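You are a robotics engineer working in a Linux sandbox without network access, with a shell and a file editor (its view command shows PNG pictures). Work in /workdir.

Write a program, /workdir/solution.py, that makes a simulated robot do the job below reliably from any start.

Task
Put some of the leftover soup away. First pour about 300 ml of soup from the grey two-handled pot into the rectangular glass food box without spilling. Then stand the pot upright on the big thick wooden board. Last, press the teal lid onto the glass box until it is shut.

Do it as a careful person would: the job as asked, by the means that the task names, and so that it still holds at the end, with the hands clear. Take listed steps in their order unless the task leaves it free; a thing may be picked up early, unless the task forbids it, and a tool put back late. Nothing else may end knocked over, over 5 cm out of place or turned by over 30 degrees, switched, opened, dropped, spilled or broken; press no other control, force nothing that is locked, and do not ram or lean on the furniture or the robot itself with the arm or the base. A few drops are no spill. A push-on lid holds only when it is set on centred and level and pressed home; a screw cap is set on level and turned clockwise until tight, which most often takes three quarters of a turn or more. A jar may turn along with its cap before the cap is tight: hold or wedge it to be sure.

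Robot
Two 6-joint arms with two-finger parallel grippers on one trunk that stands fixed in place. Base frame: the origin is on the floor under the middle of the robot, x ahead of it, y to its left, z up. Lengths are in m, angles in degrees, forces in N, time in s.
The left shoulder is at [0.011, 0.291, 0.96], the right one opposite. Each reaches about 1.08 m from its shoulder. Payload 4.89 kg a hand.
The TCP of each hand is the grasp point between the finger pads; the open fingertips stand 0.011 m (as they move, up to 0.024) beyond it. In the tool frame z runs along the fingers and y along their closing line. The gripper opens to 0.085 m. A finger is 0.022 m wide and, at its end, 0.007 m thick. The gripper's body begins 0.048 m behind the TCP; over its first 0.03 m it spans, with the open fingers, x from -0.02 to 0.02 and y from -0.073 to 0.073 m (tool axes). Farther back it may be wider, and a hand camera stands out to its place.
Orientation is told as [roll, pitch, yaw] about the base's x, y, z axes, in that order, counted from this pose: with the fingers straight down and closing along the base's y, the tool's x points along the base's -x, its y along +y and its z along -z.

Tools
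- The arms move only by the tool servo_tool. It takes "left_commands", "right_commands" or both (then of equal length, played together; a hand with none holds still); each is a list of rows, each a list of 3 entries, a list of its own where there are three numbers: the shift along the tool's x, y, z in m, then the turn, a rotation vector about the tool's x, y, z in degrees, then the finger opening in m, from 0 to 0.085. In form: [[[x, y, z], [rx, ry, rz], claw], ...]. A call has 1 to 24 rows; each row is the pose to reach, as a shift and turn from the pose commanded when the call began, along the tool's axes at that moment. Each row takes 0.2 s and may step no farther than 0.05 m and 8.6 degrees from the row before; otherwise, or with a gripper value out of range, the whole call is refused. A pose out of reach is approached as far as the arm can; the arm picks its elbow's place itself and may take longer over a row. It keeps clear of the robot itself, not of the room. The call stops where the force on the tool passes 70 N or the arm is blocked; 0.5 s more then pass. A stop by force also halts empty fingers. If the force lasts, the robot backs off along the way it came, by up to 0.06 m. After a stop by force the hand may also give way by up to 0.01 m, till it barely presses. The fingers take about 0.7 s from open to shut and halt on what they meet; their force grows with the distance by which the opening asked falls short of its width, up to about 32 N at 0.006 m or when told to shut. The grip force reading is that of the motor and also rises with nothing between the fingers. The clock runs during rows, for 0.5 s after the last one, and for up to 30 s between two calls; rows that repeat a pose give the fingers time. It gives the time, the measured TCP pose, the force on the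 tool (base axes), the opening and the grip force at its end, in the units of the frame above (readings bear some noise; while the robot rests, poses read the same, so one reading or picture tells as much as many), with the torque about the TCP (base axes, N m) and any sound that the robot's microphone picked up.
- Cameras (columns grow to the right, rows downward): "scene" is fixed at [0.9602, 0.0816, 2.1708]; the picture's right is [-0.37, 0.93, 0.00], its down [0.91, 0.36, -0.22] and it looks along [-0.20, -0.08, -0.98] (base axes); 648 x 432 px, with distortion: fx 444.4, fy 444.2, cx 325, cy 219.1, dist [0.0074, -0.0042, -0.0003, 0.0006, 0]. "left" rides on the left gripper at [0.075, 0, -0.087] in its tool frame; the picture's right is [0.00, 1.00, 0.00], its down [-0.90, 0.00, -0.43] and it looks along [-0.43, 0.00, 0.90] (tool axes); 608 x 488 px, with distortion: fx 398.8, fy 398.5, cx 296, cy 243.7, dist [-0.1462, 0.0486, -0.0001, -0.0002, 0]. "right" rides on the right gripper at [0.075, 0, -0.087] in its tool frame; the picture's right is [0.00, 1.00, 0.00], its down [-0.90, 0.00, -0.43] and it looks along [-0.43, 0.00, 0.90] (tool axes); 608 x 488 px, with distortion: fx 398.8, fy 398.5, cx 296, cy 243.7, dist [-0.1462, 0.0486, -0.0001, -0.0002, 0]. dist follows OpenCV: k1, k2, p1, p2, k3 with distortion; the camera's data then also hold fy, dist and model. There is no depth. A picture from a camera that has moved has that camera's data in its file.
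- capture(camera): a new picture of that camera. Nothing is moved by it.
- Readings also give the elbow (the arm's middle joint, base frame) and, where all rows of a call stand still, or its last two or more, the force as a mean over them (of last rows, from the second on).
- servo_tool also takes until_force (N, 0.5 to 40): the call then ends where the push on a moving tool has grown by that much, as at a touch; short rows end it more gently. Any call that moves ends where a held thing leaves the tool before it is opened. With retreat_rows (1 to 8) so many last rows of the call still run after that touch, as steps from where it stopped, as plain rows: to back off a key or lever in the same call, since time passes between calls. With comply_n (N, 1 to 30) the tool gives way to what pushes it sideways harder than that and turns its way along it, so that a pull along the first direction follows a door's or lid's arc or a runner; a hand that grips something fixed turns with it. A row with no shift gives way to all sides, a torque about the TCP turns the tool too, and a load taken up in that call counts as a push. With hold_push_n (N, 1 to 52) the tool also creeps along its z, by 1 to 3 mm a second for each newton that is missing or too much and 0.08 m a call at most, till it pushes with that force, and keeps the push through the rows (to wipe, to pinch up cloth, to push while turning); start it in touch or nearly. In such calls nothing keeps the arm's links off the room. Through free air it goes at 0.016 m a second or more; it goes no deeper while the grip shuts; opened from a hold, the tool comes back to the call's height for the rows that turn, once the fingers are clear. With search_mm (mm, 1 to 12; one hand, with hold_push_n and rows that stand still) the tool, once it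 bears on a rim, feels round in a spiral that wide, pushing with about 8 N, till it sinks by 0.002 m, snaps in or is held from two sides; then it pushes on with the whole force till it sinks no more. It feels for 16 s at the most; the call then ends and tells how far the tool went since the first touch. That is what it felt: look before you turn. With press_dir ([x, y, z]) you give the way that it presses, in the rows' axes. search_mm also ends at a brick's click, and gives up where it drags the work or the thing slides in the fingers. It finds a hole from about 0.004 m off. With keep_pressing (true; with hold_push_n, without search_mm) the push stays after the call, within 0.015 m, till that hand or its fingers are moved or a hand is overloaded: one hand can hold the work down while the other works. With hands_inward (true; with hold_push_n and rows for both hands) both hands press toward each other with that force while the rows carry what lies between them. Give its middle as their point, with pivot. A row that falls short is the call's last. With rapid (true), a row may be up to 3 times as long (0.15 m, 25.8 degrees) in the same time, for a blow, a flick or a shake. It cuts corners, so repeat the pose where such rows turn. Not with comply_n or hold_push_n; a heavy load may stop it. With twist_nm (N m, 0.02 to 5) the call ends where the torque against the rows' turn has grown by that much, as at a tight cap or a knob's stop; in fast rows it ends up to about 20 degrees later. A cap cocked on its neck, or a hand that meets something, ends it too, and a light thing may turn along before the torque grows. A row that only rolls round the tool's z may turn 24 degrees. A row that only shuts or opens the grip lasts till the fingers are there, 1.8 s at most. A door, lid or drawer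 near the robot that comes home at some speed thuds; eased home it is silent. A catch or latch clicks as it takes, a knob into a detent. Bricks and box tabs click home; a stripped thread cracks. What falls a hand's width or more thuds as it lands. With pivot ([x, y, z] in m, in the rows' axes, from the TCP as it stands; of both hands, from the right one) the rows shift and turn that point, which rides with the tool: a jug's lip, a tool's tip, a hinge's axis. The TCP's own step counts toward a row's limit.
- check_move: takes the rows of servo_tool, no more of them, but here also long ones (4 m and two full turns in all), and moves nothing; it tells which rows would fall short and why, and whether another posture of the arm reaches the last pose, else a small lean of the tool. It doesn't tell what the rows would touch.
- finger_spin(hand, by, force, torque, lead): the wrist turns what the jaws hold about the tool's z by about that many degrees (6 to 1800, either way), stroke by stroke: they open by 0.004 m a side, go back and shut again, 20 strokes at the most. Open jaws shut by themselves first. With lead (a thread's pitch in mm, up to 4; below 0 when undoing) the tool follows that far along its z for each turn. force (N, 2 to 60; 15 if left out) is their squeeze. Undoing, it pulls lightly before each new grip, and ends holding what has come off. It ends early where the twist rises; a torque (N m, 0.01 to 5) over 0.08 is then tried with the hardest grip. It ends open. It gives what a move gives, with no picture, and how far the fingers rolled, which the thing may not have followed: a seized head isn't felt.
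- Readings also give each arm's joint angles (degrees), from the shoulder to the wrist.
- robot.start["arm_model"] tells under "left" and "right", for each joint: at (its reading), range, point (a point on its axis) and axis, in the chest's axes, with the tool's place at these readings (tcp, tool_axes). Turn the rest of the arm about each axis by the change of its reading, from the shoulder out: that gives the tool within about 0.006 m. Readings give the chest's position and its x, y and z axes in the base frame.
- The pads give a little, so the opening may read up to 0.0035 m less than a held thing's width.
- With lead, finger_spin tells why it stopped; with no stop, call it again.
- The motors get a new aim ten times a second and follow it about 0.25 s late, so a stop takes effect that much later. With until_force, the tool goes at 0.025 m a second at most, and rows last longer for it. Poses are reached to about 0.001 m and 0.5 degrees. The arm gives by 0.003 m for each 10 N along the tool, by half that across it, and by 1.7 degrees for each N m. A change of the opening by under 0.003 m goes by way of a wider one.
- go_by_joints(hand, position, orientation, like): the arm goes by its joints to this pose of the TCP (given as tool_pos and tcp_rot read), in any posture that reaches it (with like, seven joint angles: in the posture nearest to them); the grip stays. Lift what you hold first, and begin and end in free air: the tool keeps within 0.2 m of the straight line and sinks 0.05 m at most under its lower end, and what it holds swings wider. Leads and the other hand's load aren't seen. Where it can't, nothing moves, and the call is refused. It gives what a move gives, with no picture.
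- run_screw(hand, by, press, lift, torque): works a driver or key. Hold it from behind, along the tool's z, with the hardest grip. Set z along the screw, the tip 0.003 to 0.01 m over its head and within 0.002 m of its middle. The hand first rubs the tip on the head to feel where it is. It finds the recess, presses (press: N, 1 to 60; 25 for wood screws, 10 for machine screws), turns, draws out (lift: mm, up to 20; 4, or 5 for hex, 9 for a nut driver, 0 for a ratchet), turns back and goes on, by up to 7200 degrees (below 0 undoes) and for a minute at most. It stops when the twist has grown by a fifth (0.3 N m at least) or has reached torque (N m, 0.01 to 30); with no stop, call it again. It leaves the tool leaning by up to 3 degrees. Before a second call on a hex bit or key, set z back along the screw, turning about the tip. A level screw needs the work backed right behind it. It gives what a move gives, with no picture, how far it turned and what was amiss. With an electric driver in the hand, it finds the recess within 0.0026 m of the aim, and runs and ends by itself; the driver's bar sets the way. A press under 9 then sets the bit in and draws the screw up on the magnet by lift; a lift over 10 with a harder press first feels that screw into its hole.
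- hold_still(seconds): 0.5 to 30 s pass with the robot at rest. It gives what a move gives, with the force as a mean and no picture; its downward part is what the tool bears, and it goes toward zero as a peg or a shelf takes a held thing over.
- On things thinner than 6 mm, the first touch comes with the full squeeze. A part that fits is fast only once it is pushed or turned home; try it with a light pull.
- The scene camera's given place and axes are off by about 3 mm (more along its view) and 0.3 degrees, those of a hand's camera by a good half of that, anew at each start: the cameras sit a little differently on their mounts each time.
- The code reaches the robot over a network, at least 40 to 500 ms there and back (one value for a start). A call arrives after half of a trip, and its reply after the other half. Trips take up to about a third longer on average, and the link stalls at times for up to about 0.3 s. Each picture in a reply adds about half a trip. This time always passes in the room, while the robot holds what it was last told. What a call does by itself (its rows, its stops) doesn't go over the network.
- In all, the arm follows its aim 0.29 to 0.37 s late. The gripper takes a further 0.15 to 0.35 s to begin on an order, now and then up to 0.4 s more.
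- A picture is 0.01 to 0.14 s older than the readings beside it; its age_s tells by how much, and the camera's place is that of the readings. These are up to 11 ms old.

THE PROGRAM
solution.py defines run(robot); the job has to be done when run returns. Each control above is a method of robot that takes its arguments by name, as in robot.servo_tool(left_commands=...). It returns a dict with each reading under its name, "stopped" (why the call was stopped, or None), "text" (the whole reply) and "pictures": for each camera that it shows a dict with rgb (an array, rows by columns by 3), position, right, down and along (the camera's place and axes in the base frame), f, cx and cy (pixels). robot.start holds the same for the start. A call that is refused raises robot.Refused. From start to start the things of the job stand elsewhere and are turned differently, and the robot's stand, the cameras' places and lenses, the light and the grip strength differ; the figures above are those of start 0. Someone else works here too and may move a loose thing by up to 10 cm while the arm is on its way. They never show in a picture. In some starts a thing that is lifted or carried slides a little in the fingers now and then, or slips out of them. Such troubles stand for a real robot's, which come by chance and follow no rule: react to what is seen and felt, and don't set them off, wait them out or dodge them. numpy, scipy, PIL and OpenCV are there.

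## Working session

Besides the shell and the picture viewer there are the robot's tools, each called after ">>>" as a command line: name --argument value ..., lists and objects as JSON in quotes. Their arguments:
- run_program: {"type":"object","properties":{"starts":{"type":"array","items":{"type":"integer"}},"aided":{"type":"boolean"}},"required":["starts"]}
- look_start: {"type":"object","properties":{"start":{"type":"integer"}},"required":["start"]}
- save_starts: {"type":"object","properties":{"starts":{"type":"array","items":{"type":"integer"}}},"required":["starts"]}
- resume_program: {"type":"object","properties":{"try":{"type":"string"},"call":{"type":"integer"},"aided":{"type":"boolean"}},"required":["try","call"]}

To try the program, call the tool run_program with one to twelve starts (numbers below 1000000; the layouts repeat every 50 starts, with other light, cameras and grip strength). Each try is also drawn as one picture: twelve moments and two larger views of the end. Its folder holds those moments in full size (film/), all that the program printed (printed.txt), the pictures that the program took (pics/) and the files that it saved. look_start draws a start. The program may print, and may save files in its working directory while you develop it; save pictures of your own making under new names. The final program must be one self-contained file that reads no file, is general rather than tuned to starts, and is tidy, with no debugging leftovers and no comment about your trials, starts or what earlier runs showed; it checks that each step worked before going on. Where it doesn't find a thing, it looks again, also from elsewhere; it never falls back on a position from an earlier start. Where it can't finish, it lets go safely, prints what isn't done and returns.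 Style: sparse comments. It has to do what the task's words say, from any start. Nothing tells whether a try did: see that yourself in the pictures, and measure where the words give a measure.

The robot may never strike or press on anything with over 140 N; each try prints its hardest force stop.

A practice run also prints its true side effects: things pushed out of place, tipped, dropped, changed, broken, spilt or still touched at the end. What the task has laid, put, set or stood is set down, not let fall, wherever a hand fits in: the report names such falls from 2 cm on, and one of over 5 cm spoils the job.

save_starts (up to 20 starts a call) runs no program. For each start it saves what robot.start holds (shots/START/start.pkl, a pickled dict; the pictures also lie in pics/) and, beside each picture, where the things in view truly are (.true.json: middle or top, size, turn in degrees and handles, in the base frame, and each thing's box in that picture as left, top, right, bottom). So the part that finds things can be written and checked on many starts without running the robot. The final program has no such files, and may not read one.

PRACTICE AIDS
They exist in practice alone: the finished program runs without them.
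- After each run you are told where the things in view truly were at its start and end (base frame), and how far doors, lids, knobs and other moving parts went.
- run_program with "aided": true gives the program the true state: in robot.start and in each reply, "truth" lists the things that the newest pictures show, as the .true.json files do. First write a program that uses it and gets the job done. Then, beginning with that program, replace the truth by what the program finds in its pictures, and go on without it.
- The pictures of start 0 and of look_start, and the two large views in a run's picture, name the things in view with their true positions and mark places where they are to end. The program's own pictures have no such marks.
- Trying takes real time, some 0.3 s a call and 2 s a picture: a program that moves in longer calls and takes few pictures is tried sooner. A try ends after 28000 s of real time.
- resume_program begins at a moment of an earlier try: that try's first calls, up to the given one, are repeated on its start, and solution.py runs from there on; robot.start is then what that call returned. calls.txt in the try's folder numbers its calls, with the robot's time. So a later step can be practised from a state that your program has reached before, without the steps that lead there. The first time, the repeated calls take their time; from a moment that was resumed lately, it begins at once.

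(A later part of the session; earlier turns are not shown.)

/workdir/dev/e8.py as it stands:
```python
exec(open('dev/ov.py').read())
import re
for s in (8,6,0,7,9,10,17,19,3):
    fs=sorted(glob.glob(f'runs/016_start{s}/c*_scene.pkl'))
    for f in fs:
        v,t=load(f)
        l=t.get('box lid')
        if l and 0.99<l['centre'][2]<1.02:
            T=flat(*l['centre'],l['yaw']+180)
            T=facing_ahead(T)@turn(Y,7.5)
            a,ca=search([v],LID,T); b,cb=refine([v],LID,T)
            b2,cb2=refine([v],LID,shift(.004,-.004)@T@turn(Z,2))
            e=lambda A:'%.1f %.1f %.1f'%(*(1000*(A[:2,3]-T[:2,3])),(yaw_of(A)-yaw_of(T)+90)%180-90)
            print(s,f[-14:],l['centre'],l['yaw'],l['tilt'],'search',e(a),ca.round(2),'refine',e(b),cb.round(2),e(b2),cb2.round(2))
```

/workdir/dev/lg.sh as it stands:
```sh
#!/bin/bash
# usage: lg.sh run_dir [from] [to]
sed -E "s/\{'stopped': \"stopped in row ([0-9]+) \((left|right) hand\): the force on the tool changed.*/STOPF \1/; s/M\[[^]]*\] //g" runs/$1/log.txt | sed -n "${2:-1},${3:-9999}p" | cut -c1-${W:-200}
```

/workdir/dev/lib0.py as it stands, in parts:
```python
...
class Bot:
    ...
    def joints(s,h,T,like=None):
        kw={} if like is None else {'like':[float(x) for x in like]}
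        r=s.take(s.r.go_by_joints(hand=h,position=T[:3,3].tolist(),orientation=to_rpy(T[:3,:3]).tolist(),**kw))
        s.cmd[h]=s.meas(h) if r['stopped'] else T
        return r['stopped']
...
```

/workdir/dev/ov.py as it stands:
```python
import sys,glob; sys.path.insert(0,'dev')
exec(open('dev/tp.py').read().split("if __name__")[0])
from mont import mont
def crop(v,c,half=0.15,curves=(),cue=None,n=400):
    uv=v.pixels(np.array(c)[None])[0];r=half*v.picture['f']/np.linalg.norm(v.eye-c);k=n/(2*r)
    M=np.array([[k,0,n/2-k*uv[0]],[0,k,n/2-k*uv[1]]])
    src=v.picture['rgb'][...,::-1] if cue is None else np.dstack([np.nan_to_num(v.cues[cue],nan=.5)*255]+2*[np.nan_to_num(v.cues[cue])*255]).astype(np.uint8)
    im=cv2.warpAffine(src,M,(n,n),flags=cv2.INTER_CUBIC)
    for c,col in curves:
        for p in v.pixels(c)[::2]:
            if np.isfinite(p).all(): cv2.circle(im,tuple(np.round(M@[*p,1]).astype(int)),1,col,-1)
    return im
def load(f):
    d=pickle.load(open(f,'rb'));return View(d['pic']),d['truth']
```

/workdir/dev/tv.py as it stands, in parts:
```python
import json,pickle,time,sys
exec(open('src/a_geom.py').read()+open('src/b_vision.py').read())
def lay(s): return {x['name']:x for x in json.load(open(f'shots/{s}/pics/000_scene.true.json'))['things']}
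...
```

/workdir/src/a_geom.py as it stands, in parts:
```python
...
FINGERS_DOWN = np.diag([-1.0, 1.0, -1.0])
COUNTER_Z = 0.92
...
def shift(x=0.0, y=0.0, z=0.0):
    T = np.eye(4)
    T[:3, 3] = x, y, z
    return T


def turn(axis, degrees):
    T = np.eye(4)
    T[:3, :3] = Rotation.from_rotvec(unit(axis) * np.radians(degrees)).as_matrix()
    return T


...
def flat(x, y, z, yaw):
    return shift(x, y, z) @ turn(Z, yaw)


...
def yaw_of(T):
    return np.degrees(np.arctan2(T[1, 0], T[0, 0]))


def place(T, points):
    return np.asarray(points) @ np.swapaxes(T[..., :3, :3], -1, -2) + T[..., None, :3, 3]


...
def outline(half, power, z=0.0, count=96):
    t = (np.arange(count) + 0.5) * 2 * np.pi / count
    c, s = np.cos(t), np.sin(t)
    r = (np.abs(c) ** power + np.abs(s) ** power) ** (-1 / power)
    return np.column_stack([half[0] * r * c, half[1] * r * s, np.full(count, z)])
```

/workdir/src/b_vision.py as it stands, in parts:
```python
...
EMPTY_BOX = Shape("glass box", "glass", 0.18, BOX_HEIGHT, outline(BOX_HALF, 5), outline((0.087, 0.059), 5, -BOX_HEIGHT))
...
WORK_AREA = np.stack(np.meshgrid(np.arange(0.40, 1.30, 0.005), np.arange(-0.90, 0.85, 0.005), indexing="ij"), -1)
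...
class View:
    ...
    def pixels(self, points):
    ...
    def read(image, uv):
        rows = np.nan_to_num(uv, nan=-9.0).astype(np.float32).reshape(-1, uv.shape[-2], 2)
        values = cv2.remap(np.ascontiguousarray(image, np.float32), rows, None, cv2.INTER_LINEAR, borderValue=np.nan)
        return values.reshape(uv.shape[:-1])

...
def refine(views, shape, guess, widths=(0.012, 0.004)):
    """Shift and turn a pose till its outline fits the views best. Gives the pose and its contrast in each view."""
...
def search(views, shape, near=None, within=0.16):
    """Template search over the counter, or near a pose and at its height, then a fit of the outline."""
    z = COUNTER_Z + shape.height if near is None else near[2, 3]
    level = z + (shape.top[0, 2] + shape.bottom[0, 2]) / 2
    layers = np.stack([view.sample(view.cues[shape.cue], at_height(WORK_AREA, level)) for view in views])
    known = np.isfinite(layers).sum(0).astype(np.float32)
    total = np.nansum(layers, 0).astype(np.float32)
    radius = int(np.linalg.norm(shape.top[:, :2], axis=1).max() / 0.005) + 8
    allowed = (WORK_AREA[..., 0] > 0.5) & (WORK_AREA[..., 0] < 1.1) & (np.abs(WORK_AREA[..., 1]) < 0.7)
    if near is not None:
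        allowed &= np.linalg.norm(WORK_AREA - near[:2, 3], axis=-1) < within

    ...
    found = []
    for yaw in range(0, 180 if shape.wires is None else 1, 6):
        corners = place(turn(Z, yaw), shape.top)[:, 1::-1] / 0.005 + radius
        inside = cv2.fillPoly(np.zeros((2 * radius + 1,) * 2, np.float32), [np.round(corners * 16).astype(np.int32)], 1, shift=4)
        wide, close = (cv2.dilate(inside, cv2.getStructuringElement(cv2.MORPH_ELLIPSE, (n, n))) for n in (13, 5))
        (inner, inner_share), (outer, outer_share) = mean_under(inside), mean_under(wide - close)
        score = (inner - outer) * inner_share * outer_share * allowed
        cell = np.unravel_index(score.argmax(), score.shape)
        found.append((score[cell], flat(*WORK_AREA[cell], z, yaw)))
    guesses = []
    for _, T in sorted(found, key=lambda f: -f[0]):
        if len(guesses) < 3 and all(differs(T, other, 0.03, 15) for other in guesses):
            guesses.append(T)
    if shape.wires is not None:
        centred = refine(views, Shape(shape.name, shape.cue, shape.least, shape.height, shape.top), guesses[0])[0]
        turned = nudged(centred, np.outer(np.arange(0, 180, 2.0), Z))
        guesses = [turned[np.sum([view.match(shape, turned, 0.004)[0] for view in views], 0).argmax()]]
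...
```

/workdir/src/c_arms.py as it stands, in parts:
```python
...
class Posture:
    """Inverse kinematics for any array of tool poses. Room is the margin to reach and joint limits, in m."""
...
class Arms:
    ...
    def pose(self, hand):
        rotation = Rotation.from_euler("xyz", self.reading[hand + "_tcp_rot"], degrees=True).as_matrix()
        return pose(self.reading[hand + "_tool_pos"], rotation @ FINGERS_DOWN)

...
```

```bash
cd /workdir && W=200 dev/lg.sh 015_start6 1 60 | grep -v "^ *[0-9.]* < " | cut -c1-170
```

```text
   0.0    TRUTH enamel pot [0.728, -0.08, 0.969] -180.0 tilt 0 [0.92, 1.018]
   0.0    TRUTH glass food box [0.862, 0.168, 0.95] 10.0 tilt 0 [0.92, 0.979]
   0.0    TRUTH pastry board [0.928, -0.445, 0.93] 180.0 tilt 3 [0.9, 0.961]
   0.0 > survey
   2.7   #1 servo l [0.5695, 0.2507, 1.3483] [0.2, -4.8, -0.2] F[0.0, 0.0, -0.1] w0.0850/0 
   5.5   #2 servo r [0.571, -0.25, 1.3493] [0.1, -5.0, 0.1] F[0.1, -0.9, -0.5] w0.0852/0 
   5.5   spot pot (0.7260 -0.0807 1.0080 90.2) err -2.0 -0.7 0.2 [0.35 0.58]
   5.5   spot glass box (0.8605 0.1663 0.9790 11.2) err -1.5 -1.7 1.2 [0.33 0.23 0.28]
   5.5   spot board (0.9298 -0.4437 0.9450 1.4) err 1.8 1.3 1.4 [0.08 0.32 0.21]
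   5.5 > shut
   5.5 > survey
  11.4   #6 servo r [0.3995, -0.36, 1.2696] [0.1, -0.1, 0.2] F[-0.6, 0.0, -0.3] w0.0852/0 
  14.4   #7 servo l [0.7981, 0.1862, 1.228] [-0.1, -7.3, -17.3] F[0.8, 0.1, -0.3] w0.0850/0 
  14.4    TRUTH box lid [0.67, 0.4, 0.925] -180.0 tilt 0 [0.92, 0.929]
  14.4   spot glass box (0.8610 0.1665 0.9790 10.1) err -1.0 -1.5 0.1 [0.43]
  14.4   spot lid (0.6683 0.4013 0.9250 0.6) err -1.7 1.3 0.6 [0.1  0.55]
  20.1   #10 servo l [0.6474, 0.4008, 1.1839] [0.0, 2.5, -1.5] F[0.6, -0.2, -0.2] w0.0850/0 
  20.1   spot lid (0.6690 0.3978 0.9250 -0.0) err -1.0 -2.2 -0.0 [0.82]
  20.1 > pick (-0.1026 -0.0087 0.0000 100.0) True
  25.9   #12 go_by l [0.5312, 0.3894, 1.1153] [89.8, 0.0, -80.2] F[-0.3, 0.0, -0.3] w0.0850/0 
  28.2   #13 servo l [0.5318, 0.3897, 0.9255] [90.2, 0.1, -80.1] F[-0.6, -0.3, 0.6] w0.0306/0 
  28.2   spot lid (0.6668 0.4023 0.9250 -0.4) err -3.2 2.3 -0.4 [0.69]
  32.0   #15 servo l [0.567, 0.389, 0.9254] [90.2, 0.1, -80.1] F[0.1, 0.7, -0.4] w0.0306/0 
  33.8   #16 servo l [0.567, 0.389, 0.9257] [90.5, 0.0, -80.1] F[0.0, 0.03, 0.5] w0.0091/25 
  36.6   #17 servo l [0.5666, 0.3888, 1.0659] [90.2, 0.1, -80.1] F[0.0, -0.2, -0.4] w0.0100/25 
  36.6 > lay (-0.1026 -0.0087 0.0000 100.0)
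  36.6    TRUTH box lid [0.667, 0.4, 1.039] -180.0 tilt 16 [1.006, 1.071]
  36.6   spot glass box (0.8593 0.1703 0.9790 8.8) err -2.7 2.3 -1.2 [0.32]
  41.0   #19 servo l [0.7208, 0.1396, 1.0807] [83.7, 1.0, -71.6] F[-1.1, -0.5, 0.5] w0.0100/25 
  43.4   #20 servo l [0.766, 0.1471, 1.0155] [83.8, 1.0, -71.1] F[-1.1, -0.2, 0.5] w0.0092/25 
  43.4    TRUTH glass food box [0.878, 0.175, 0.95] 7.0 tilt 0 [0.92, 0.979]
  43.4    TRUTH box lid [0.866, 0.174, 0.999] -171.0 tilt 9 [0.978, 1.02]
  43.4   spot lid (0.8629 0.1720 1.0013 7.3) err -3.1 -2.0 -1.7 [0.59]
  45.8   #22 servo l [0.7692, 0.1442, 1.0159] [83.7, 1.0, -70.0] F[-3.1, -0.3, 0.8] w0.0092/24 
  48.2   #23 servo l [0.7699, 0.1434, 1.0008] [84.7, 0.7, -69.8] F[-1.0, 0.7, 3.3] w0.0097/25 
  50.2   #24 servo l [0.7647, 0.1426, 1.0002] [84.6, 0.8, -69.9] F[1.2, 0.1, 3.5] w0.0097/25 
  51.9   #25 servo l [0.7643, 0.1424, 0.9999] [83.7, 1.5, -69.9] F[-0.12, -0.07, 0.42] w0.0196/0 
  55.1   #26 servo l [0.7246, 0.1368, 1.0007] [83.7, 1.4, -69.9] F[0.3, 0.1, 0.7] w0.0196/0 
  57.3   #27 servo l [0.7234, 0.1384, 1.1704] [83.6, 1.5, -69.9] F[0.2, 0.9, -0.3] w0.0196/0 
  57.3 > survey
  62.8   #28 go_by l [0.7976, 0.1863, 1.229] [0.1, -7.4, -17.5] F[0.1, 0.3, 0.7] w0.0196/0 
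  62.8    TRUTH glass food box [0.882, 0.175, 0.95] 8.0 tilt 0 [0.92, 0.979]
  62.8    TRUTH box lid [0.84, 0.168, 0.982] -173.0 tilt 4 [0.969, 0.995]
  62.8 > slide (0.8610 0.1665 0.9790 10.1)
  62.8 > touch (0.8384 0.1668 0.9968 -173.3) 0.085
  66.4   #30 servo l [0.8372, 0.1663, 1.1172] [0.0, -10.0, 6.8] F[-0.7, -0.4, 0.3] w0.0854/0 
  68.2   #31 servo l [0.838, 0.1664, 1.0124] [0.0, -10.0, 6.8] F[0.3, 0.5, 0.3] w0.0854/0 
  71.1   #32 servo l [0.8376, 0.1661, 0.9975] [0.0, -10.0, 6.7] F[0.0, -1.2, 1.9] w0.0854/0 STOPF 10
  74.1   #33 servo l [0.8583, 0.1662, 0.9983] [0.1, -9.8, 9.8] F[-1.79, -0.43, 2.98] w0.0854/0 
  74.1 > lift_off
  75.9   #34 servo l [0.8589, 0.1653, 1.0468] [0.1, -10.0, 10.1] F[-0.7, -1.3, 0.5] w0.0854/0 
  77.5   #35 servo l [0.8604, 0.1657, 1.1275] [0.0, -10.1, 10.1] F[-0.2, -0.2, 0.7] w0.0854/0 
  77.5 > press
  77.5 > touch (0.8569 0.1658 1.0076 -169.9) 0.000
  78.9   #36 servo l [0.8573, 0.1666, 1.1278] [0.1, -10.0, 10.1] F[-0.3, 0.2, 0.4] w0.0003/20 
  80.7   #37 servo l [0.8586, 0.1655, 1.0237] [0.1, -10.0, 10.1] F[-0.6, -0.1, -0.2] w0.0003/20 
```

```bash
cd /workdir && for d in runs/01[456]_start*; do awk -v d=$d '/> pick/{p=$4" "$5" "$7} /> lay/{f=1; w=last} /servo/{n=split($0,a," "); last=a[n]} f&&/TRUTH box lid/{print d, p, w, $7,$8,$9,$10,$11,$12; f=0}' $d/log.txt; done; python3 - <<'E'
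import json
t=json.load(open('/workdir/shots/0/pics/000_scene.true.json'))
for x in t['things']: print(json.dumps(x)[:600])
E
```

```text
runs/015_start13 (-0.1016 0.0383 -140.0) w0.0098/44 1.064] 180.0 tilt 0 [1.058, 1.069]
runs/015_start16 (-0.0995 0.0433 -150.0) w0.0096/34 1.063] 180.0 tilt 1 [1.057, 1.07]
runs/015_start17 (-0.1026 -0.0087 100.0) w0.0090/27 1.062] -180.0 tilt 2 [1.054, 1.07]
runs/015_start25 (-0.1036 -0.0211 115.0) w0.0094/44 1.063] 180.0 tilt 1 [1.056, 1.07]
runs/015_start3 (-0.1016 0.0383 -140.0) w0.0097/21 1.064] 180.0 tilt 1 [1.058, 1.07]
runs/015_start4 (-0.1006 0.0410 -145.0) w0.0090/39 1.064] 180.0 tilt 1 [1.058, 1.071]
runs/015_start5 (-0.1033 -0.0287 125.0) w0.0091/21 1.063] 180.0 tilt 1 [1.055, 1.071]
runs/015_start6 (-0.1026 -0.0087 100.0) w0.0100/25 1.039] -180.0 tilt 16 [1.006, 1.071]
runs/016_start0 (-0.1033 -0.0287 125.0) w0.0092/32 1.062] 180.0 tilt 1 [1.054, 1.07]
runs/016_start10 (-0.1036 -0.0211 115.0) w0.0094/27 1.062] -180.0 tilt 1 [1.054, 1.07]
runs/016_start11 (-0.1016 0.0383 -140.0) w0.0090/22 1.063] 180.0 tilt 1 [1.055, 1.071]
runs/016_start17 (-0.1046 -0.0044 95.0) w0.0092/27 1.062] 180.0 tilt 2 [1.054, 1.069]
runs/016_start19 (-0.1026 0.0087 80.0) w0.0093/28 1.065] 180.0 tilt 1 [1.058, 1.071]
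runs/016_start3 (-0.1059 0.0410 -145.0) N'} 1.065] 180.0 tilt 0 [1.06, 1.071]
runs/016_start6 (-0.1026 -0.0087 100.0) w0.0095/24 1.062] -180.0 tilt 1 [1.054, 1.069]
runs/016_start7 (-0.1033 -0.0287 125.0) w0.0090/20 1.062] -180.0 tilt 1 [1.055, 1.07]
runs/016_start8 (-0.1036 -0.0211 115.0) w0.0091/28 1.062] -180.0 tilt 1 [1.054, 1.069]
runs/016_start9 (-0.1006 0.0410 -145.0) w0.0095/25 1.064] -180.0 tilt 1 [1.057, 1.071]
{"name": "enamel pot", "centre": [0.692, -0.071, 0.969], "size": [0.336, 0.242, 0.098], "yaw": -88.0, "tilt": 0, "foot_top_z": [0.92, 1.018], "handles": [[0.687, 0.087, 1.008], [0.697, -0.229, 1.008]], "box": [250, 160, 370, 251]}
{"name": "glass food box", "centre": [0.853, 0.269, 0.95], "size": [0.194, 0.134, 0.059], "yaw": -81.0, "tilt": 0, "foot_top_z": [0.92, 0.979], "box": [368, 279, 446, 339]}
{"name": "pastry board", "centre": [0.92, -0.479, 0.92], "size": [0.42, 0.376, 0.04], "yaw": 180.0, "tilt": 0, "foot_top_z": [0.9, 0.94], "box": [52, 144, 238, 328]}
```

```bash
cd /workdir && cat dev/mont.py; cat > dev/e9.py <<'E'
exec(open('dev/ov.py').read())
import re
ims=[]
for s in (0,3,7,8,9,10,11,17):
    log=open(f'runs/016_start{s}/log.txt').read().split('\n')
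    i=[k for k,l in enumerate(log) if '> stand_on_board' in l][0]
    n=[int(m.group(1)) for l in log[i:] for m in [re.search(r'#(\d+)',l)] if m][0]
    for k,c in ((n-3,'scene'),(n-2,'left'),(n-1,'right')):
        v,t=load(f'runs/016_start{s}/c%03d_{c}.pkl'%k)
        b=t['glass food box'];T=flat(*b['centre'][:2],.979,b['yaw'])
        if c=='scene': im=crop(v,T[:3,3],0.25,[(place(T,EMPTY_BOX.top),(0,0,255))],n=300)
        else:
            im=v.picture['rgb'][...,::-1].copy()
            for p in v.pixels(place(T,EMPTY_BOX.top))[::2]:
                if np.isfinite(p).all(): cv2.circle(im,tuple(np.round(p).astype(int)),2,(0,0,255),-1)
            im=cv2.resize(im,(300,300))
        ims.append(im)
cv2.imwrite('dev/m.png',np.vstack([np.hstack(ims[i:i+6]) for i in range(0,24,6)]))
E
python3 dev/e9.py
```

```text
import cv2,sys,numpy as np
def mont(ims,cols,out):
    h=max(i.shape[0] for i in ims);w=max(i.shape[1] for i in ims)
    rows=(len(ims)+cols-1)//cols
    M=np.zeros((rows*h,cols*w,3),np.uint8)
    for k,i in enumerate(ims):
        M[k//cols*h:k//cols*h+i.shape[0],k%cols*w:k%cols*w+i.shape[1]]=i
    cv2.imwrite(out,M)
if __name__=='__main__':
    mont([cv2.imread(f) for f in sys.argv[3:]],int(sys.argv[2]),sys.argv[1])
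```

View /workdir/dev/m.png

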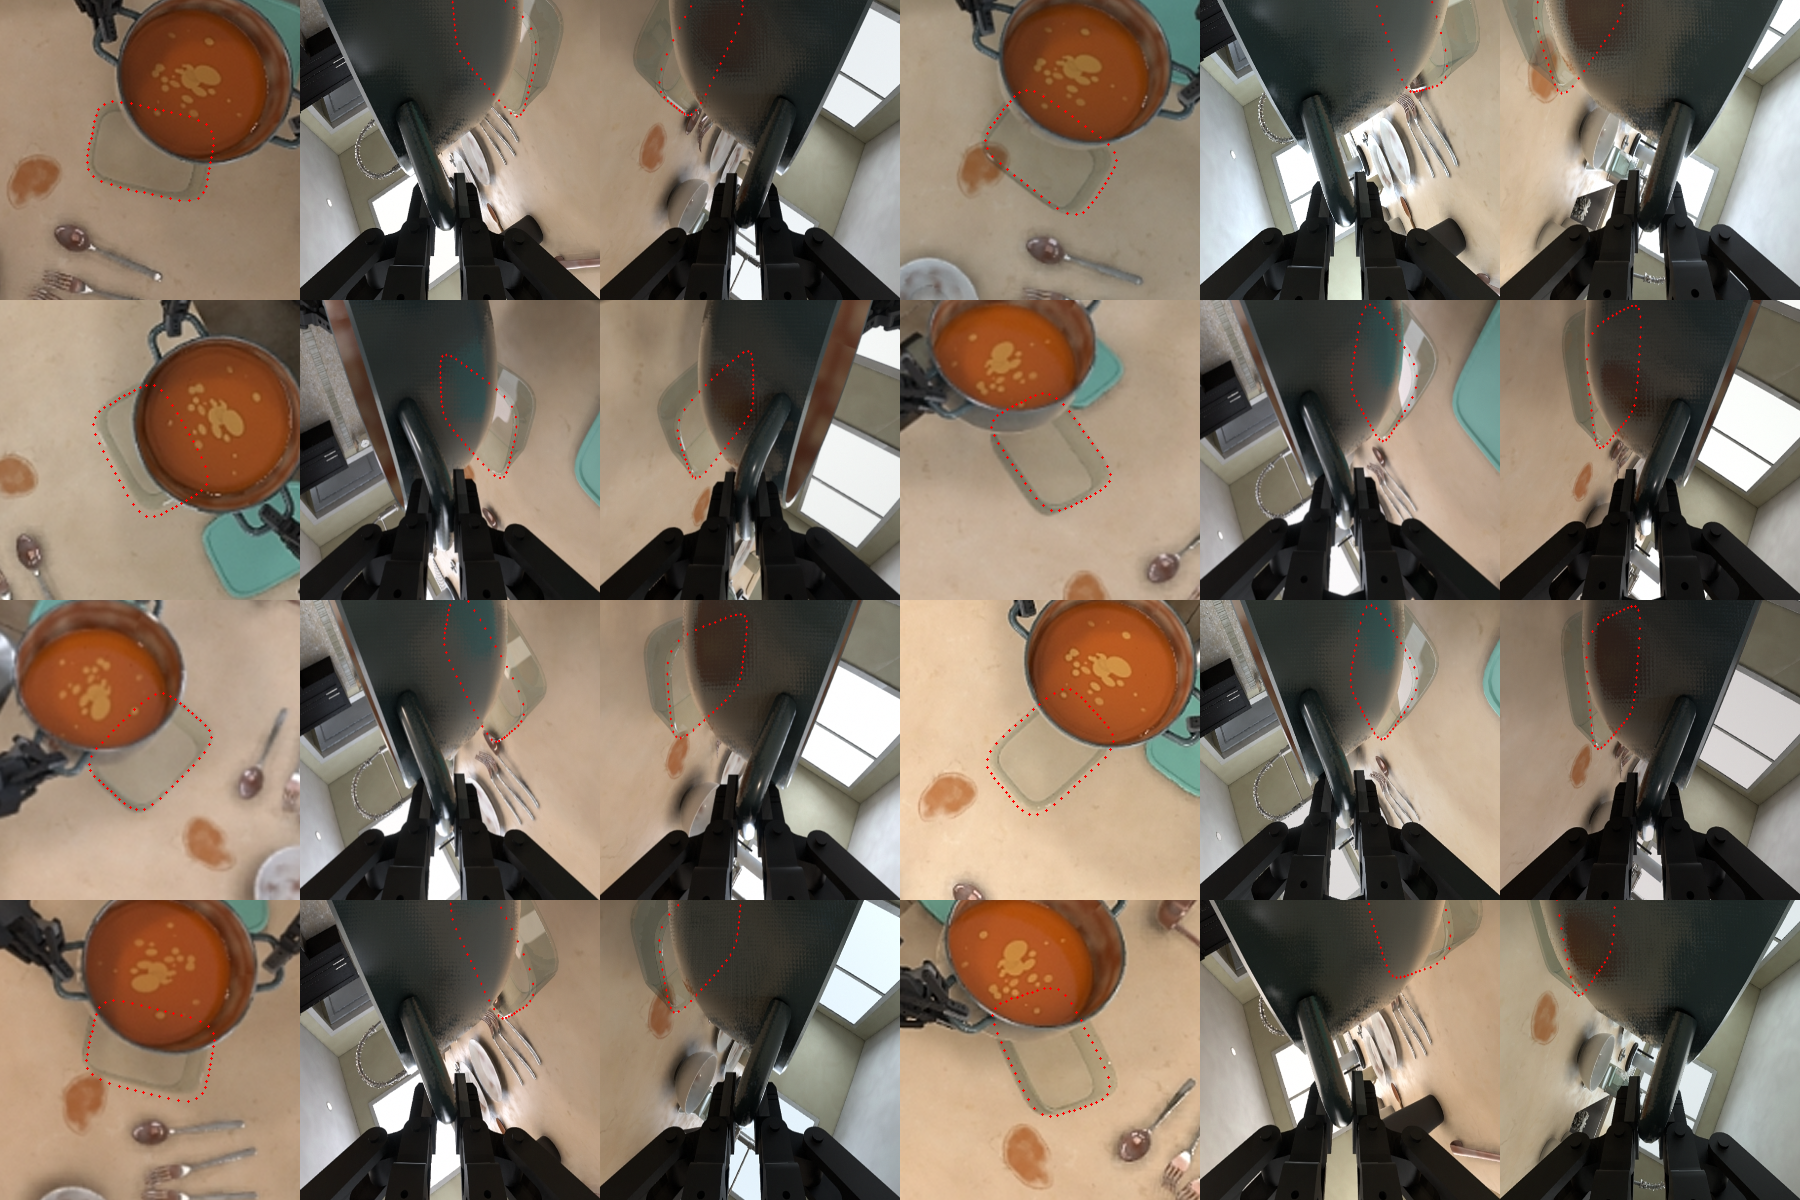

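```bash
cd /workdir && for s in 3 16; do echo == $s; W=330 dev/lg.sh 016_start$s | grep -n -A14 "> grasp" | head -24 | cut -c1-330; done
```

```text
== 3
33:  48.5 > grasp
34-  56.9   #23 servo l [0.7731, 0.054, 1.1422] [-74.9, -20.1, 10.4] F[0.9, -0.8, 0.2] w0.0296/0 
35-  62.0   #24 servo r [0.5217, -0.2284, 1.1421] [75.2, -20.2, -94.3] F[0.0, 0.1, -0.4] w0.0299/0 
36-  64.5   #25 servo l [0.7735, 0.055, 1.0227] [-75.0, -20.2, 10.5] F[0.4, 0.0, -0.1] w0.0296/0 r [0.5219, -0.2288, 1.0236] [75.2, -20.2, -94.2] F[-0.7, 0.0, 0.2] w0.0299/0 
37-  64.5 > is_still_there
38-  64.5   spot pot (0.6868 -0.1227 1.0080 137.9) err -2.2 1.3 -0.1 [0.06 0.05 0.6 ]
39-  64.5 < is_still_there True
40-  70.7   #29 servo l [0.7888, -0.0013, 1.0133] [-75.2, -20.6, 10.6] F[-0.1, 0.4, 0.5] w0.0296/0 r [0.5775, -0.237, 1.0093] [75.2, -20.2, -94.2] F[1.0, -0.2, -0.6] w0.0299/0 
41-  72.6   #30 servo l [0.79, -0.0011, 1.0104] [-75.0, -20.3, 10.8] F[2.19, 2.93, -3.58] w0.0121/21 r [0.5775, -0.2374, 1.0076] [74.9, -19.9, -94.3] F[-0.01, 0.45, 0.1] w0.0121/21 {'hardest press of base, trunk or arm so far': '37 N'}
42-  72.6 < grasp True
43-  72.6 > pour
44-  76.5   #31 servo l [0.7906, -0.0021, 1.1375] [-74.8, -20.1, 10.3] F[1.4, 2.1, -15.4] w0.0121/20 r [0.5782, -0.2387, 1.1384] [74.8, -20.1, -94.3] F[-1.3, -1.5, -16.1] w0.0121/21 {'hardest press of base, trunk or arm so far': '38 N'}
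45-  76.5    TRUTH enamel pot [0.689, -0.126, 1.098] -132.0 tilt 0 [1.048, 1.149]
46-  76.5 > hover_over_box
47-  83.8   #35 servo l [0.8176, 0.368, 1.1382] [-74.8, -20.1, 47.2] F[-0.1, 4.2, -15.9] w0.0121/21 r [0.79, 0.0513, 1.1365] [74.8, -20.2, -57.6] F[-0.2, -4.4, -16.2] w0.0121/21 {'hardest press of base, trunk or arm so far': '38 N'}
== 16
33:  43.8 > grasp
34-  50.8   #23 servo l [0.7912, 0.0608, 1.1382] [-80.1, -13.8, 12.7] F[0.8, 0.8, 0.1] w0.0297/0 
35-  56.0   #24 servo r [0.5391, -0.2258, 1.1379] [79.8, -13.8, -94.8] F[-0.4, 0.1, -0.1] w0.0296/0 
36-  59.4   #25 servo l [0.791, 0.0612, 1.0456] [-80.4, -15.3, 12.8] F[0.1, -0.1, 0.2] w0.0297/0 r [0.5382, -0.2259, 1.0186] [79.8, -13.8, -94.8] F[0.2, 0.3, 1.1] w0.0296/0 {'stopped': 'stopped in row 7 (left hand): the arm was blocked (forearm on something outside); the commanded pose is now the measured one', 'hardest press of
37-  59.4 > let_go
38-  60.5   #26 servo l [0.791, 0.0613, 1.0455] [-80.5, -15.3, 12.8] F[0.04, 0.22, 0.16] w0.0297/0 r [0.5382, -0.2258, 1.0186] [79.8, -13.8, -94.8] F[0.06, -0.09, -0.02] w0.0296/0 {'hardest press of base, trunk or arm so far': '43 N', 'stops so far': 1}
39-  62.5   #27 servo l [0.7786, 0.1087, 1.0541] [-80.5, -15.3, 12.8] F[-0.5, -0.9, 0.1] w0.0297/0 r [0.4892, -0.2201, 1.0278] [79.8, -13.8, -94.8] F[-0.3, -0.3, 0.7] w0.0296/0 {'hardest press of base, trunk or arm so far': '43 N', 'stops so far': 1}
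40-  64.2   #28 servo l [0.7791, 0.1086, 1.1638] [-80.4, -15.3, 12.8] F[-0.8, 0.9, -0.3] w0.0297/0 r [0.4896, -0.2198, 1.1366] [79.7, -13.8, -94.8] F[0.6, 0.1, 0.2] w0.0296/0 {'hardest press of base, trunk or arm so far': '43 N', 'stops so far': 1}
41-  64.2 < grasp False
42-  64.2 > survey
43-  68.2   #29 servo l [0.5696, 0.2502, 1.3499] [0.1, -5.1, 0.0] F[-0.2, -0.2, -0.2] w0.0852/0 {'hardest press of base, trunk or arm so far': '43 N', 'stops so far': 1}
44-  73.4   #30 servo r [0.5702, -0.2503, 1.3498] [-0.1, -5.0, 0.2] F[0.4, -0.8, 0.8] w0.0846/0 {'hardest press of base, trunk or arm so far': '43 N', 'stops so far': 1}
45-  73.4   spot pot (0.7050 -0.1172 1.0080 138.7) err -2.0 1.8 -0.3 [0.2  0.59]
46-  73.4   spot glass box (0.9373 0.2273 0.9790 82.9) err -1.7 1.3 -0.1 [0.28 0.15 0.24]
47-  73.4   spot board (0.9115 -0.4560 0.9450 -1.2) err -6.5 5.0 1.8 [0.07 0.08 0.24]
48:  73.4 > grasp
49-  80.6   #34 servo l [0.7911, 0.0616, 1.1375] [-79.7, -14.0, 12.5] F[-1.0, -0.5, 0.6] w0.0298/0 {'hardest press of base, trunk or arm so far': '43 N', 'stops so far': 1}
50-  85.8   #35 servo r [0.5387, -0.225, 1.138] [80.1, -14.0, -95.1] F[-0.5, 1.1, -0.4] w0.0302/0 {'hardest press of base, trunk or arm so far': '43 N', 'stops so far': 1}
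51-  89.0   #36 servo l [0.7911, 0.0611, 1.0299] [-80.3, -14.7, 12.7] F[0.1, 0.1, 0.9] w0.0298/0 r [0.5382, -0.2251, 1.0179] [80.1, -14.0, -95.2] F[0.3, -0.1, -0.2] w0.0302/0 {'hardest press of base, trunk or arm so far': '43 N', 'stops so far': 1}
52-  89.0 > is_still_there
53-  89.0    TRUTH box lid [0.621, 0.401, 0.925] -180.0 tilt 0 [0.92, 0.93]
54-  89.0   spot pot (0.7050 -0.1170 1.0080 -41.2) err -2.0 2.0 -0.2 [0.05 0.02 0.62]
55-  89.0 < is_still_there True
56-  92.2   #40 servo l [0.7932, 0.0614, 1.041] [-80.4, -14.7, 12.9] F[-0.2, -0.7, -0.2] w0.0298/0 r [0.5411, -0.2248, 1.0167] [80.1, -14.0, -95.1] F[0.0, -0.3, 0.1] w0.0302/0 {'stopped': 'stopped in row 3 (left hand): the arm was blocked (forearm on something outside); the commanded pose is now the measured one', 'hardest press
```

```bash
cd /workdir && cat > dev/e10.py <<'E'
exec(open('dev/tp.py').read().split("if __name__")[0])
def P(p,r): return pose(p,Rotation.from_euler('xyz',r,degrees=True).as_matrix()@FINGERS_DOWN)
for p,r in (([0.7888, -0.0013, 1.0133],[-75.2, -20.6, 10.6]),([0.791, 0.0612, 1.0456],[-80.4, -15.3, 12.8]),([0.7911, 0.0611, 1.0299],[-80.3, -14.7, 12.7]),([0.7932, 0.0614, 1.041],[-80.4, -14.7, 12.9])):
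    q=Posture('left',P(p,r));print(q.angles.round(),q.joints.round(3).tolist())
E
python3 dev/e10.py; time python3 dev/tp.py | cut -c1-200
```

```text
[  5.  49.  81. 185.  25.  37.] [[0.38, 0.391, 1.239], [0.68, 0.363, 0.989], [0.668, 0.23, 0.989], [0.724, 0.225, 1.071], [0.789, -0.001, 1.013]]
[ -0.  47.  83. 187.  17.  43.] [[0.371, 0.423, 1.25], [0.673, 0.425, 1.0], [0.674, 0.291, 1.0], [0.728, 0.292, 1.085], [0.791, 0.061, 1.046]]
[ -0.  48.  83. 188.  17.  43.] [[0.377, 0.423, 1.243], [0.673, 0.425, 0.986], [0.674, 0.291, 0.986], [0.729, 0.292, 1.069], [0.791, 0.061, 1.03]]
[ -0.  48.  82. 187.  17.  44.] [[0.374, 0.423, 1.247], [0.675, 0.425, 0.996], [0.676, 0.291, 0.996], [0.73, 0.292, 1.08], [0.793, 0.061, 1.041]]
 0 pour   6  37 -21 -23   7  51  56 h 0 | stand 160 160 158 140 150 150 150 | now   41 | drag  30 l [0. 0.]   2>  0  31  37  33  32  35  41  44 0.5 0.4
 1 pour  24  53  -2  -4  20  54  58 h 0 | stand 158 158 150 130 150 150 150 | now   51 | drag  30 l [0. 0.]   1>  0  30  39  29  19  38  49  51 0.5 0.4
 2 pour  73  67 100  96  99  67  58 h 0 | stand 188 188 188 188 188 188 188 | now -135 | drag  21 l [4. 2.] -90> 40  17   9  24  14  13  -2 -22 0.5 0.4
 3 pour -29  -7 -60 -64 -31  27  46 h 0 | stand 158 158 150 130 150 150 150 | now -178 | drag  27 r [-7. -4.]  90>-40  33  28  31  34  35  40  40 0.5 0.4
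 4 pour  -8  23 -34 -36 -10  42  47 h 0 | stand 160 160 158 138 158 158 158 | now  -56 | drag  28 l [-2.  6.]  64> 40  32  30  30 -25  31 -20 -46 0.5 0.4
 5 pour  76  77 105  94  92  62  60 h 0 | stand 138 138 130 120 128 128 128 | now -242 | drag  28 r [-3. -5.] -90>-40  35  -5  34 -33  23 -47 -48 0.5 0.4
 6 pour  46  64  14   8  38  85 106 h 0 | stand 170 170 168 150 168 168 168 | now -171 | drag  19 l [6. 2.] -90> 40  17   9  24 -38  13  -5 -29 0.5 0.4
 7 pour  78  83 108  93 116  92  84 h 0 | stand 188 188 188 188 188 188 188 | now -125 | drag -22 r [9. 0.] -90>-30   8 -10  10  19  -4 -49 -44 0.5 0.4
 8 pour  72  66  92  91  98  72  56 h 0 | stand 188 188 180 170 180 180 180 | now  -81 | drag  28 l [-3.  8.]  76> 40  35  30  33  35  34 -19 -36 0.4 0.4
 9 pour  60  76  28  25  58  94  91 h 0 | stand 188 188 188 180 188 188 188 | now  -92 | drag  25 l [2. 4.]  87> 40  18  21  29  28  22 -14 -40 0.4 0.3
10 pour  78  81  54  52  68  96  81 h 0 | stand 188 188 188 188 188 188 188 | now  -88 | drag  28 l [-2.  7.]  84> 40  31  30  29  33  29 -21 -48 0.5 0.4
11 pour  -0  23 -32 -35  -0  52  56 h 0 | stand 168 160 158 148 158 158 158 | now -188 | drag  28 l [-2.  8.]  83> 40  36  30  42 -37  34 -17 -43 0.5 0.4
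12 pour  78  81  73  71  87  97  82 h 0 | stand 188 188 180 160 180 180 180 | now -144 | drag  14 r [ 7. -2.]  90>-30   8 -11  10  19  -4 -32 -38 0.4 0.4
13 pour  12  35 -20 -22  12  60  66 h 0 | stand 158 158 150 130 150 150 150 | now    7 | drag  18 l [-3.  5.]   3> 30  18   9  27 -17  22 -36 -60 0.4 0.4
14 pour  81  88 103  93 118 102  92 h 0 | stand 138 138 130 120 128 128 128 | now  -23 | drag  29 r [ 2. -2.] -62>-30  26 -19  33  -1  11 -62 -84 0.5 0.4
15 pour  71  63  99  97  85  48  52 h 0 | stand 188 188 188 188 188 188 188 | now -120 | drag  25 r [ 6. -2.] -90>-40  27   7  29  10  17 -52 -68 0.5 0.4
16 pour -54 -28 -85 -87 -51   0  20 h 0 | stand 170 170 168 150 168 160 160 | now  -38 | drag  28 l [7. 6.]  70>-10  30  29  33  34  30  30  31 0.4 0.4
17 pour -45 -14 -73 -76 -40   6  25 h 0 | stand 188 188 188 188 188 188 188 | now -160 | drag  22 r [-12.  -3.]  72>-40  27  28  39  19  36  28  16 0.4 0.4
18 pour  71  58  94  96  89  57  62 h 0 | stand 188 188 180 160 180 178 178 | now -182 | drag  28 r [-4. -4.] -81>-40  27  13  34 -20  17 -50 -75 0.5 0.4
19 pour  40  56   8   5  40  75  96 h 0 | stand 188 188 188 170 188 188 188 | now -323 | drag   2 r [ 2. -2.] -89>-20   1 -22   9 -27  -4 -63 -62 0.5 0.4
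20 pour  76  93  43  38  60 113 105 h 0 | stand 188 188 188 188 188 188 188 | now -114 | drag  16 r [10. -1.]  90> 30  17   9  24  20  13 -26 -52 0.4 0.4
21 pour  87  99  68  62  85 121 107 h 0 | stand 140 140 138 128 138 138 138 | now -252 | drag  25 r [-12. -10.] -90>-10  13  21  27  19  23  36  39 0.5 0.4
22 pour  15  42 -16 -18  18  64  67 h 0 | stand 188 188 188 170 188 188 188 | now -209 | drag  27 l [-5.  9.] -86> 40  31  30  29  -5  30 -29 -55 0.5 0.4
23 pour  54  70  22  20  54  88  88 h 0 | stand 188 188 188 188 188 188 188 | now -196 | drag  25 l [-5.  5.]  79> 40  18   9  27 -33  21 -20 -47 0.5 0.4
24 pour  51  71  19  13  44  92 113 h 0 | stand 178 178 170 158 170 170 170 | now -201 | drag  25 l [-2.  8.] -88> 40  18   9  27  -3  22 -10 -36 0.5 0.4
25 pour  -2  27 -31 -33   1  47  59 h 0 | stand 160 160 158 140 158 158 158 | now -146 | drag  28 l [-2. 10.] -78> 40  43  30  45 -18  34 -16 -43 0.5 0.4
26 pour  91 105  69  63  87 129 116 h 0 | stand 178 178 170 168 170 168 168 | now -127 | drag  21 l [0. 5.] -90> 40  18   9  27  28  22  12  -2 0.5 0.4
27 pour  97 114 112  95 130 109 109 h 0 | stand 178 168 168 160 168 158 158 | now -174 | drag  16 r [10. -1.]  90>-20   8 -20  10  24  -4 -35 -28 0.5 0.4
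28 pour  17  48 -10 -12  17  60  66 h 0 | stand 130 130 128 108 128 128 128 | now -249 | drag  28 l [-3.  7.]  81> 40 -26  30 -17 -96  32 -10 -35 0.5 0.4
29 pour  78  81 107  93 110  84  81 h 0 | stand 188 188 188 180 188 188 188 | now -103 | drag  18 l [8. 0.]  90> 40  17   9  24 -12  13  -2 -15 0.5 0.4
30 pour  71  62  99  97  87  51  47 h 0 | stand 188 188 180 168 180 180 180 | now -145 | drag  26 r [ 6. -2.]  90>-40  27  13  30 -31  17 -15  -5 0.5 0.4
31 pour  71  63  98  97  95  66  72 h 0 | stand 188 188 188 180 188 188 188 | now -134 | drag  18 l [ 1. -3.]  90>-40   8  -3  10  24  -4 -48 -73 0.5 0.4
32 pour  73  67 102  95  78  55  54 h 0 | stand 168 160 160 150 158 150 150 | now  -58 | drag  24 r [ 4. -3.]  75>-40  27  -2  31 -12  17 -56 -64 0.5 0.4
33 pour  -7  26 -32 -36  -7  46  48 h 0 | stand 188 188 188 188 188 188 188 | now -130 | drag  27 l [ 2. 11.]  90>-10  29  37  35  25  37  42  43 0.5 0.4
34 pour  87 108  55  47  75 131 131 h 0 | stand 160 160 158 148 158 150 150 | now -154 | drag  26 l [-1.  4.] -90> 40  18   9  26  27  19   5   1 0.5 0.4
35 pour  71  61  98  98  83  50  56 h 0 | stand 138 138 130 110 130 128 128 | now -103 | drag  29 r [ 2. -3.] -81>-40  27  -3  34   1  17 -57 -80 0.5 0.4
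36 pour  78  81 107  93 101  74  73 h 0 | stand 188 188 188 188 188 188 188 | now -102 | drag  22 l [4. 3.]  90> 40  17   9  24  19  13  -2  -9 0.5 0.4
37 pour  71  59  62  65  71  59  65 h 0 | stand 188 188 180 160 180 180 180 | now  -64 | drag  29 l [-1.  4.]  72> 40  31  30  29   5  30 -26 -52 0.5 0.4
38 pour  52  71  20  13  44  93 113 h 0 | stand 138 130 130 120 128 120 120 | now -107 | drag  28 l [-3.  8.]  75> 40  33  30  31  12  32  11  -7 0.5 0.4
39 pour  81  89  48  45  63 107  93 h 0 | stand 180 180 178 160 178 178 178 | now -144 | drag  14 l [-4.  4.]  90> 40  18   9  27  28  22   6   1 0.5 0.4
real	0m35.097s
user	0m34.900s
sys	0m0.320s
```

```bash
cd /workdir && python3 - <<'E'
import re
p='src/b_vision.py';s=open(p).read()
s=s.replace('''    """Template search over the counter, or near a pose and at its height, then a fit of the outline."""
    z = COUNTER_Z + shape.height if near is None else near[2, 3]
''','''    """Template search over the counter, or near a pose and at its height and lean, then a fit of the outline."""
    z = COUNTER_Z + shape.height if near is None else near[2, 3]
    lean = np.eye(4) if near is None else pose([0, 0, 0], near[:3, :3]) @ turn(Z, -yaw_of(near))
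''')
s=s.replace("found.append((score[cell], flat(*WORK_AREA[cell], z, yaw)))","found.append((score[cell], shift(*WORK_AREA[cell], z) @ lean @ turn(Z, yaw)))")
open(p,'w').write(s)
E
python3 dev/e8.py; cat > dev/e11.py <<'E'
exec(open('dev/ov.py').read())
import re
rng=np.random.default_rng(0)
for s in (0,3,6,7,8,9,10,11,12,17,19):
    log=open(f'runs/016_start{s}/log.txt').read().split('\n')
    i=[k for k,l in enumerate(log) if '> stand_on_board' in l][0]
    n=[int(m.group(1)) for l in log[i:] for m in [re.search(r'#(\d+)',l)] if m][0]
    V=[]
    for k,c in ((n-3,'scene'),(n-2,'left'),(n-1,'right')):
        v,t=load(f'runs/016_start{s}/c%03d_{c}.pkl'%k);V.append(v)
    b=t['glass food box'];T=flat(*b['centre'][:2],.979,b['yaw'])
    e=lambda A:'%5.1f %5.1f %5.1f'%(*(1000*(A[:2,3]-T[:2,3])),(yaw_of(A)-yaw_of(T)+90)%180-90)
    o=''
    for vs in (V,V[1:],V[:1]):
        a,ca=search(vs,EMPTY_BOX,T);r,cr=refine(vs,EMPTY_BOX,T)
        o+=' | '+e(a)+' '+str(ca.round(2))+' r '+e(r)+' %.2f'%(cr.sum()-ca.sum())
    print(s,o)
E
python3 dev/e11.py
```

```text
8 c085_scene.pkl [0.755, 0.224, 1.001] 170.0 8 search -4.2 2.0 -0.3 [0.64] refine -4.2 1.8 -0.1 [0.61] -4.3 1.8 0.1 [0.61]
6 c096_scene.pkl [0.868, 0.169, 1.0] -171.0 9 search -9.7 2.5 -1.1 [0.64] refine -9.5 2.0 -0.3 [0.63] -9.5 2.0 -0.5 [0.62]
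0 c062_scene.pkl [0.853, 0.259, 1.001] 99.0 8 search -0.2 1.8 0.3 [0.6] refine 0.0 1.7 0.6 [0.6] 0.0 1.8 0.6 [0.6]
7 c081_scene.pkl [0.718, 0.154, 1.001] 93.0 8 search -6.7 -7.2 -0.1 [0.54] refine -7.0 -7.0 0.0 [0.54] -7.0 -7.3 -0.1 [0.54]
9 c100_scene.pkl [0.822, 0.202, 1.002] -107.0 8 search -0.2 4.0 -0.0 [0.59] refine -0.2 4.0 -0.4 [0.59] -0.2 4.0 0.1 [0.59]
10 c088_scene.pkl [0.809, 0.206, 1.002] 167.0 8 search -6.7 -1.5 -0.1 [0.53] refine -6.8 -1.5 0.1 [0.52] -6.8 -1.3 -0.2 [0.53]
17 c103_scene.pkl [0.943, 0.25, 1.002] 154.0 8 search 3.0 12.5 -0.9 [0.63] refine 3.0 12.0 -0.3 [0.6] 3.0 11.8 -0.4 [0.6]
19 c104_scene.pkl [0.862, 0.201, 1.002] 160.0 8 search 1.0 -7.5 -0.2 [0.6] refine 1.0 -7.5 0.0 [0.59] 1.0 -7.5 -0.1 [0.59]
3 c102_scene.pkl [0.924, 0.209, 1.003] -113.0 7 search 0.3 -8.2 0.3 [0.64] refine 0.5 -8.3 0.1 [0.63] 0.5 -8.3 0.1 [0.62]
0  |  45.5 -65.2  88.1 [0.02 0.07 0.03] r   2.8  -2.0  -5.1 0.16 |  39.5 -61.5  83.7 [0.07 0.04] r   6.0  -3.7  -8.2 0.03 |   0.5   1.0   1.1 [0.18] r   0.3   1.0   1.2 -0.00
3  |   2.5  -0.7  -1.5 [0.07 0.07 0.1 ] r   2.2  -1.3  -0.3 0.00 |  95.5  17.0 -78.2 [ 0.07 -0.  ] r  -0.5   1.0   1.6 0.11 |   1.8  -8.7   1.1 [0.18] r   0.2  -8.5  -1.9 -0.00
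6  |  -1.7  -1.2   0.2 [0.14 0.15 0.21] r  -1.8  -1.3   0.1 -0.00 |  -1.5  -2.0  -0.6 [0.17 0.2 ] r  -1.2  -2.0  -0.7 0.00 |  -8.2   6.3  -1.7 [0.2] r  -7.8   6.3  -1.9 -0.00
7  |  -3.0  -1.7  -0.1 [0.11 0.18 0.16] r  -3.7  -2.3   0.1 -0.00 |  -1.5  -1.5  -1.4 [0.17 0.16] r  -2.3  -1.5   0.1 0.00 |  -6.5  -7.5   0.2 [0.17] r  -6.8  -7.5  -0.1 -0.00
8  |  -1.2  -1.7   0.1 [0.18 0.19 0.15] r  -1.2  -1.8   0.1 0.00 |  -1.0  -2.2   0.5 [0.2  0.14] r  -1.0  -2.3   0.4 -0.00 |  -3.5   3.5  -0.0 [0.22] r  -3.5   3.5  -0.1 -0.00
9  |   1.8   0.3  -1.9 [0.18 0.11 0.19] r   1.8   0.0  -1.9 -0.00 |  22.3 -28.0 -79.1 [0.05 0.13] r   2.0  -0.3  -1.9 0.12 |   3.0   6.8  -0.4 [0.21] r   3.0   6.5  -0.4 -0.00
10  |  -0.2  -1.7   0.1 [0.15 0.19 0.17] r  -0.5  -2.0   1.2 -0.00 |   0.3  -1.7   0.8 [0.2  0.17] r   0.2  -1.8   0.9 -0.00 |  -6.5  -1.0   0.6 [0.21] r  -6.5  -1.0   0.6 -0.00
11  |   3.0  -4.2  -3.3 [0.05 0.09 0.13] r   3.0  -4.3  -3.2 0.00 |  16.3 -34.7 -84.6 [0.01 0.11] r   5.0  -3.3  -0.7 0.12 |  -9.5  -5.7   3.5 [0.13] r  -9.5  -5.8   3.5 -0.00
12  |  -1.7  -1.7  -2.1 [0.15 0.17 0.13] r  -1.7  -1.8  -2.1 -0.00 |   5.5   4.5  -1.8 [0.08 0.19] r   5.3   4.8  -1.5 0.00 |  -2.2  -5.2   0.8 [0.18] r  -2.2  -5.0   0.9 -0.00
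17  |   3.3   4.5   9.7 [0.13 0.08 0.03] r   0.5  -1.0   0.7 -0.03 |   8.5  -3.5   2.4 [0.07 0.08] r   8.5  -3.5   2.4 0.00 |  17.8 -27.5  87.7 [0.13] r   5.0  12.5  -0.6 0.06
19  |   1.0   0.3  -2.2 [0.08 0.14 0.12] r   1.7   0.5  -0.9 -0.01 |   0.5   1.0  -1.0 [0.16 0.13] r   0.3   1.5  -0.7 0.00 |  17.8 -44.5  87.1 [0.12] r   2.0  -7.5   1.0 0.06
```

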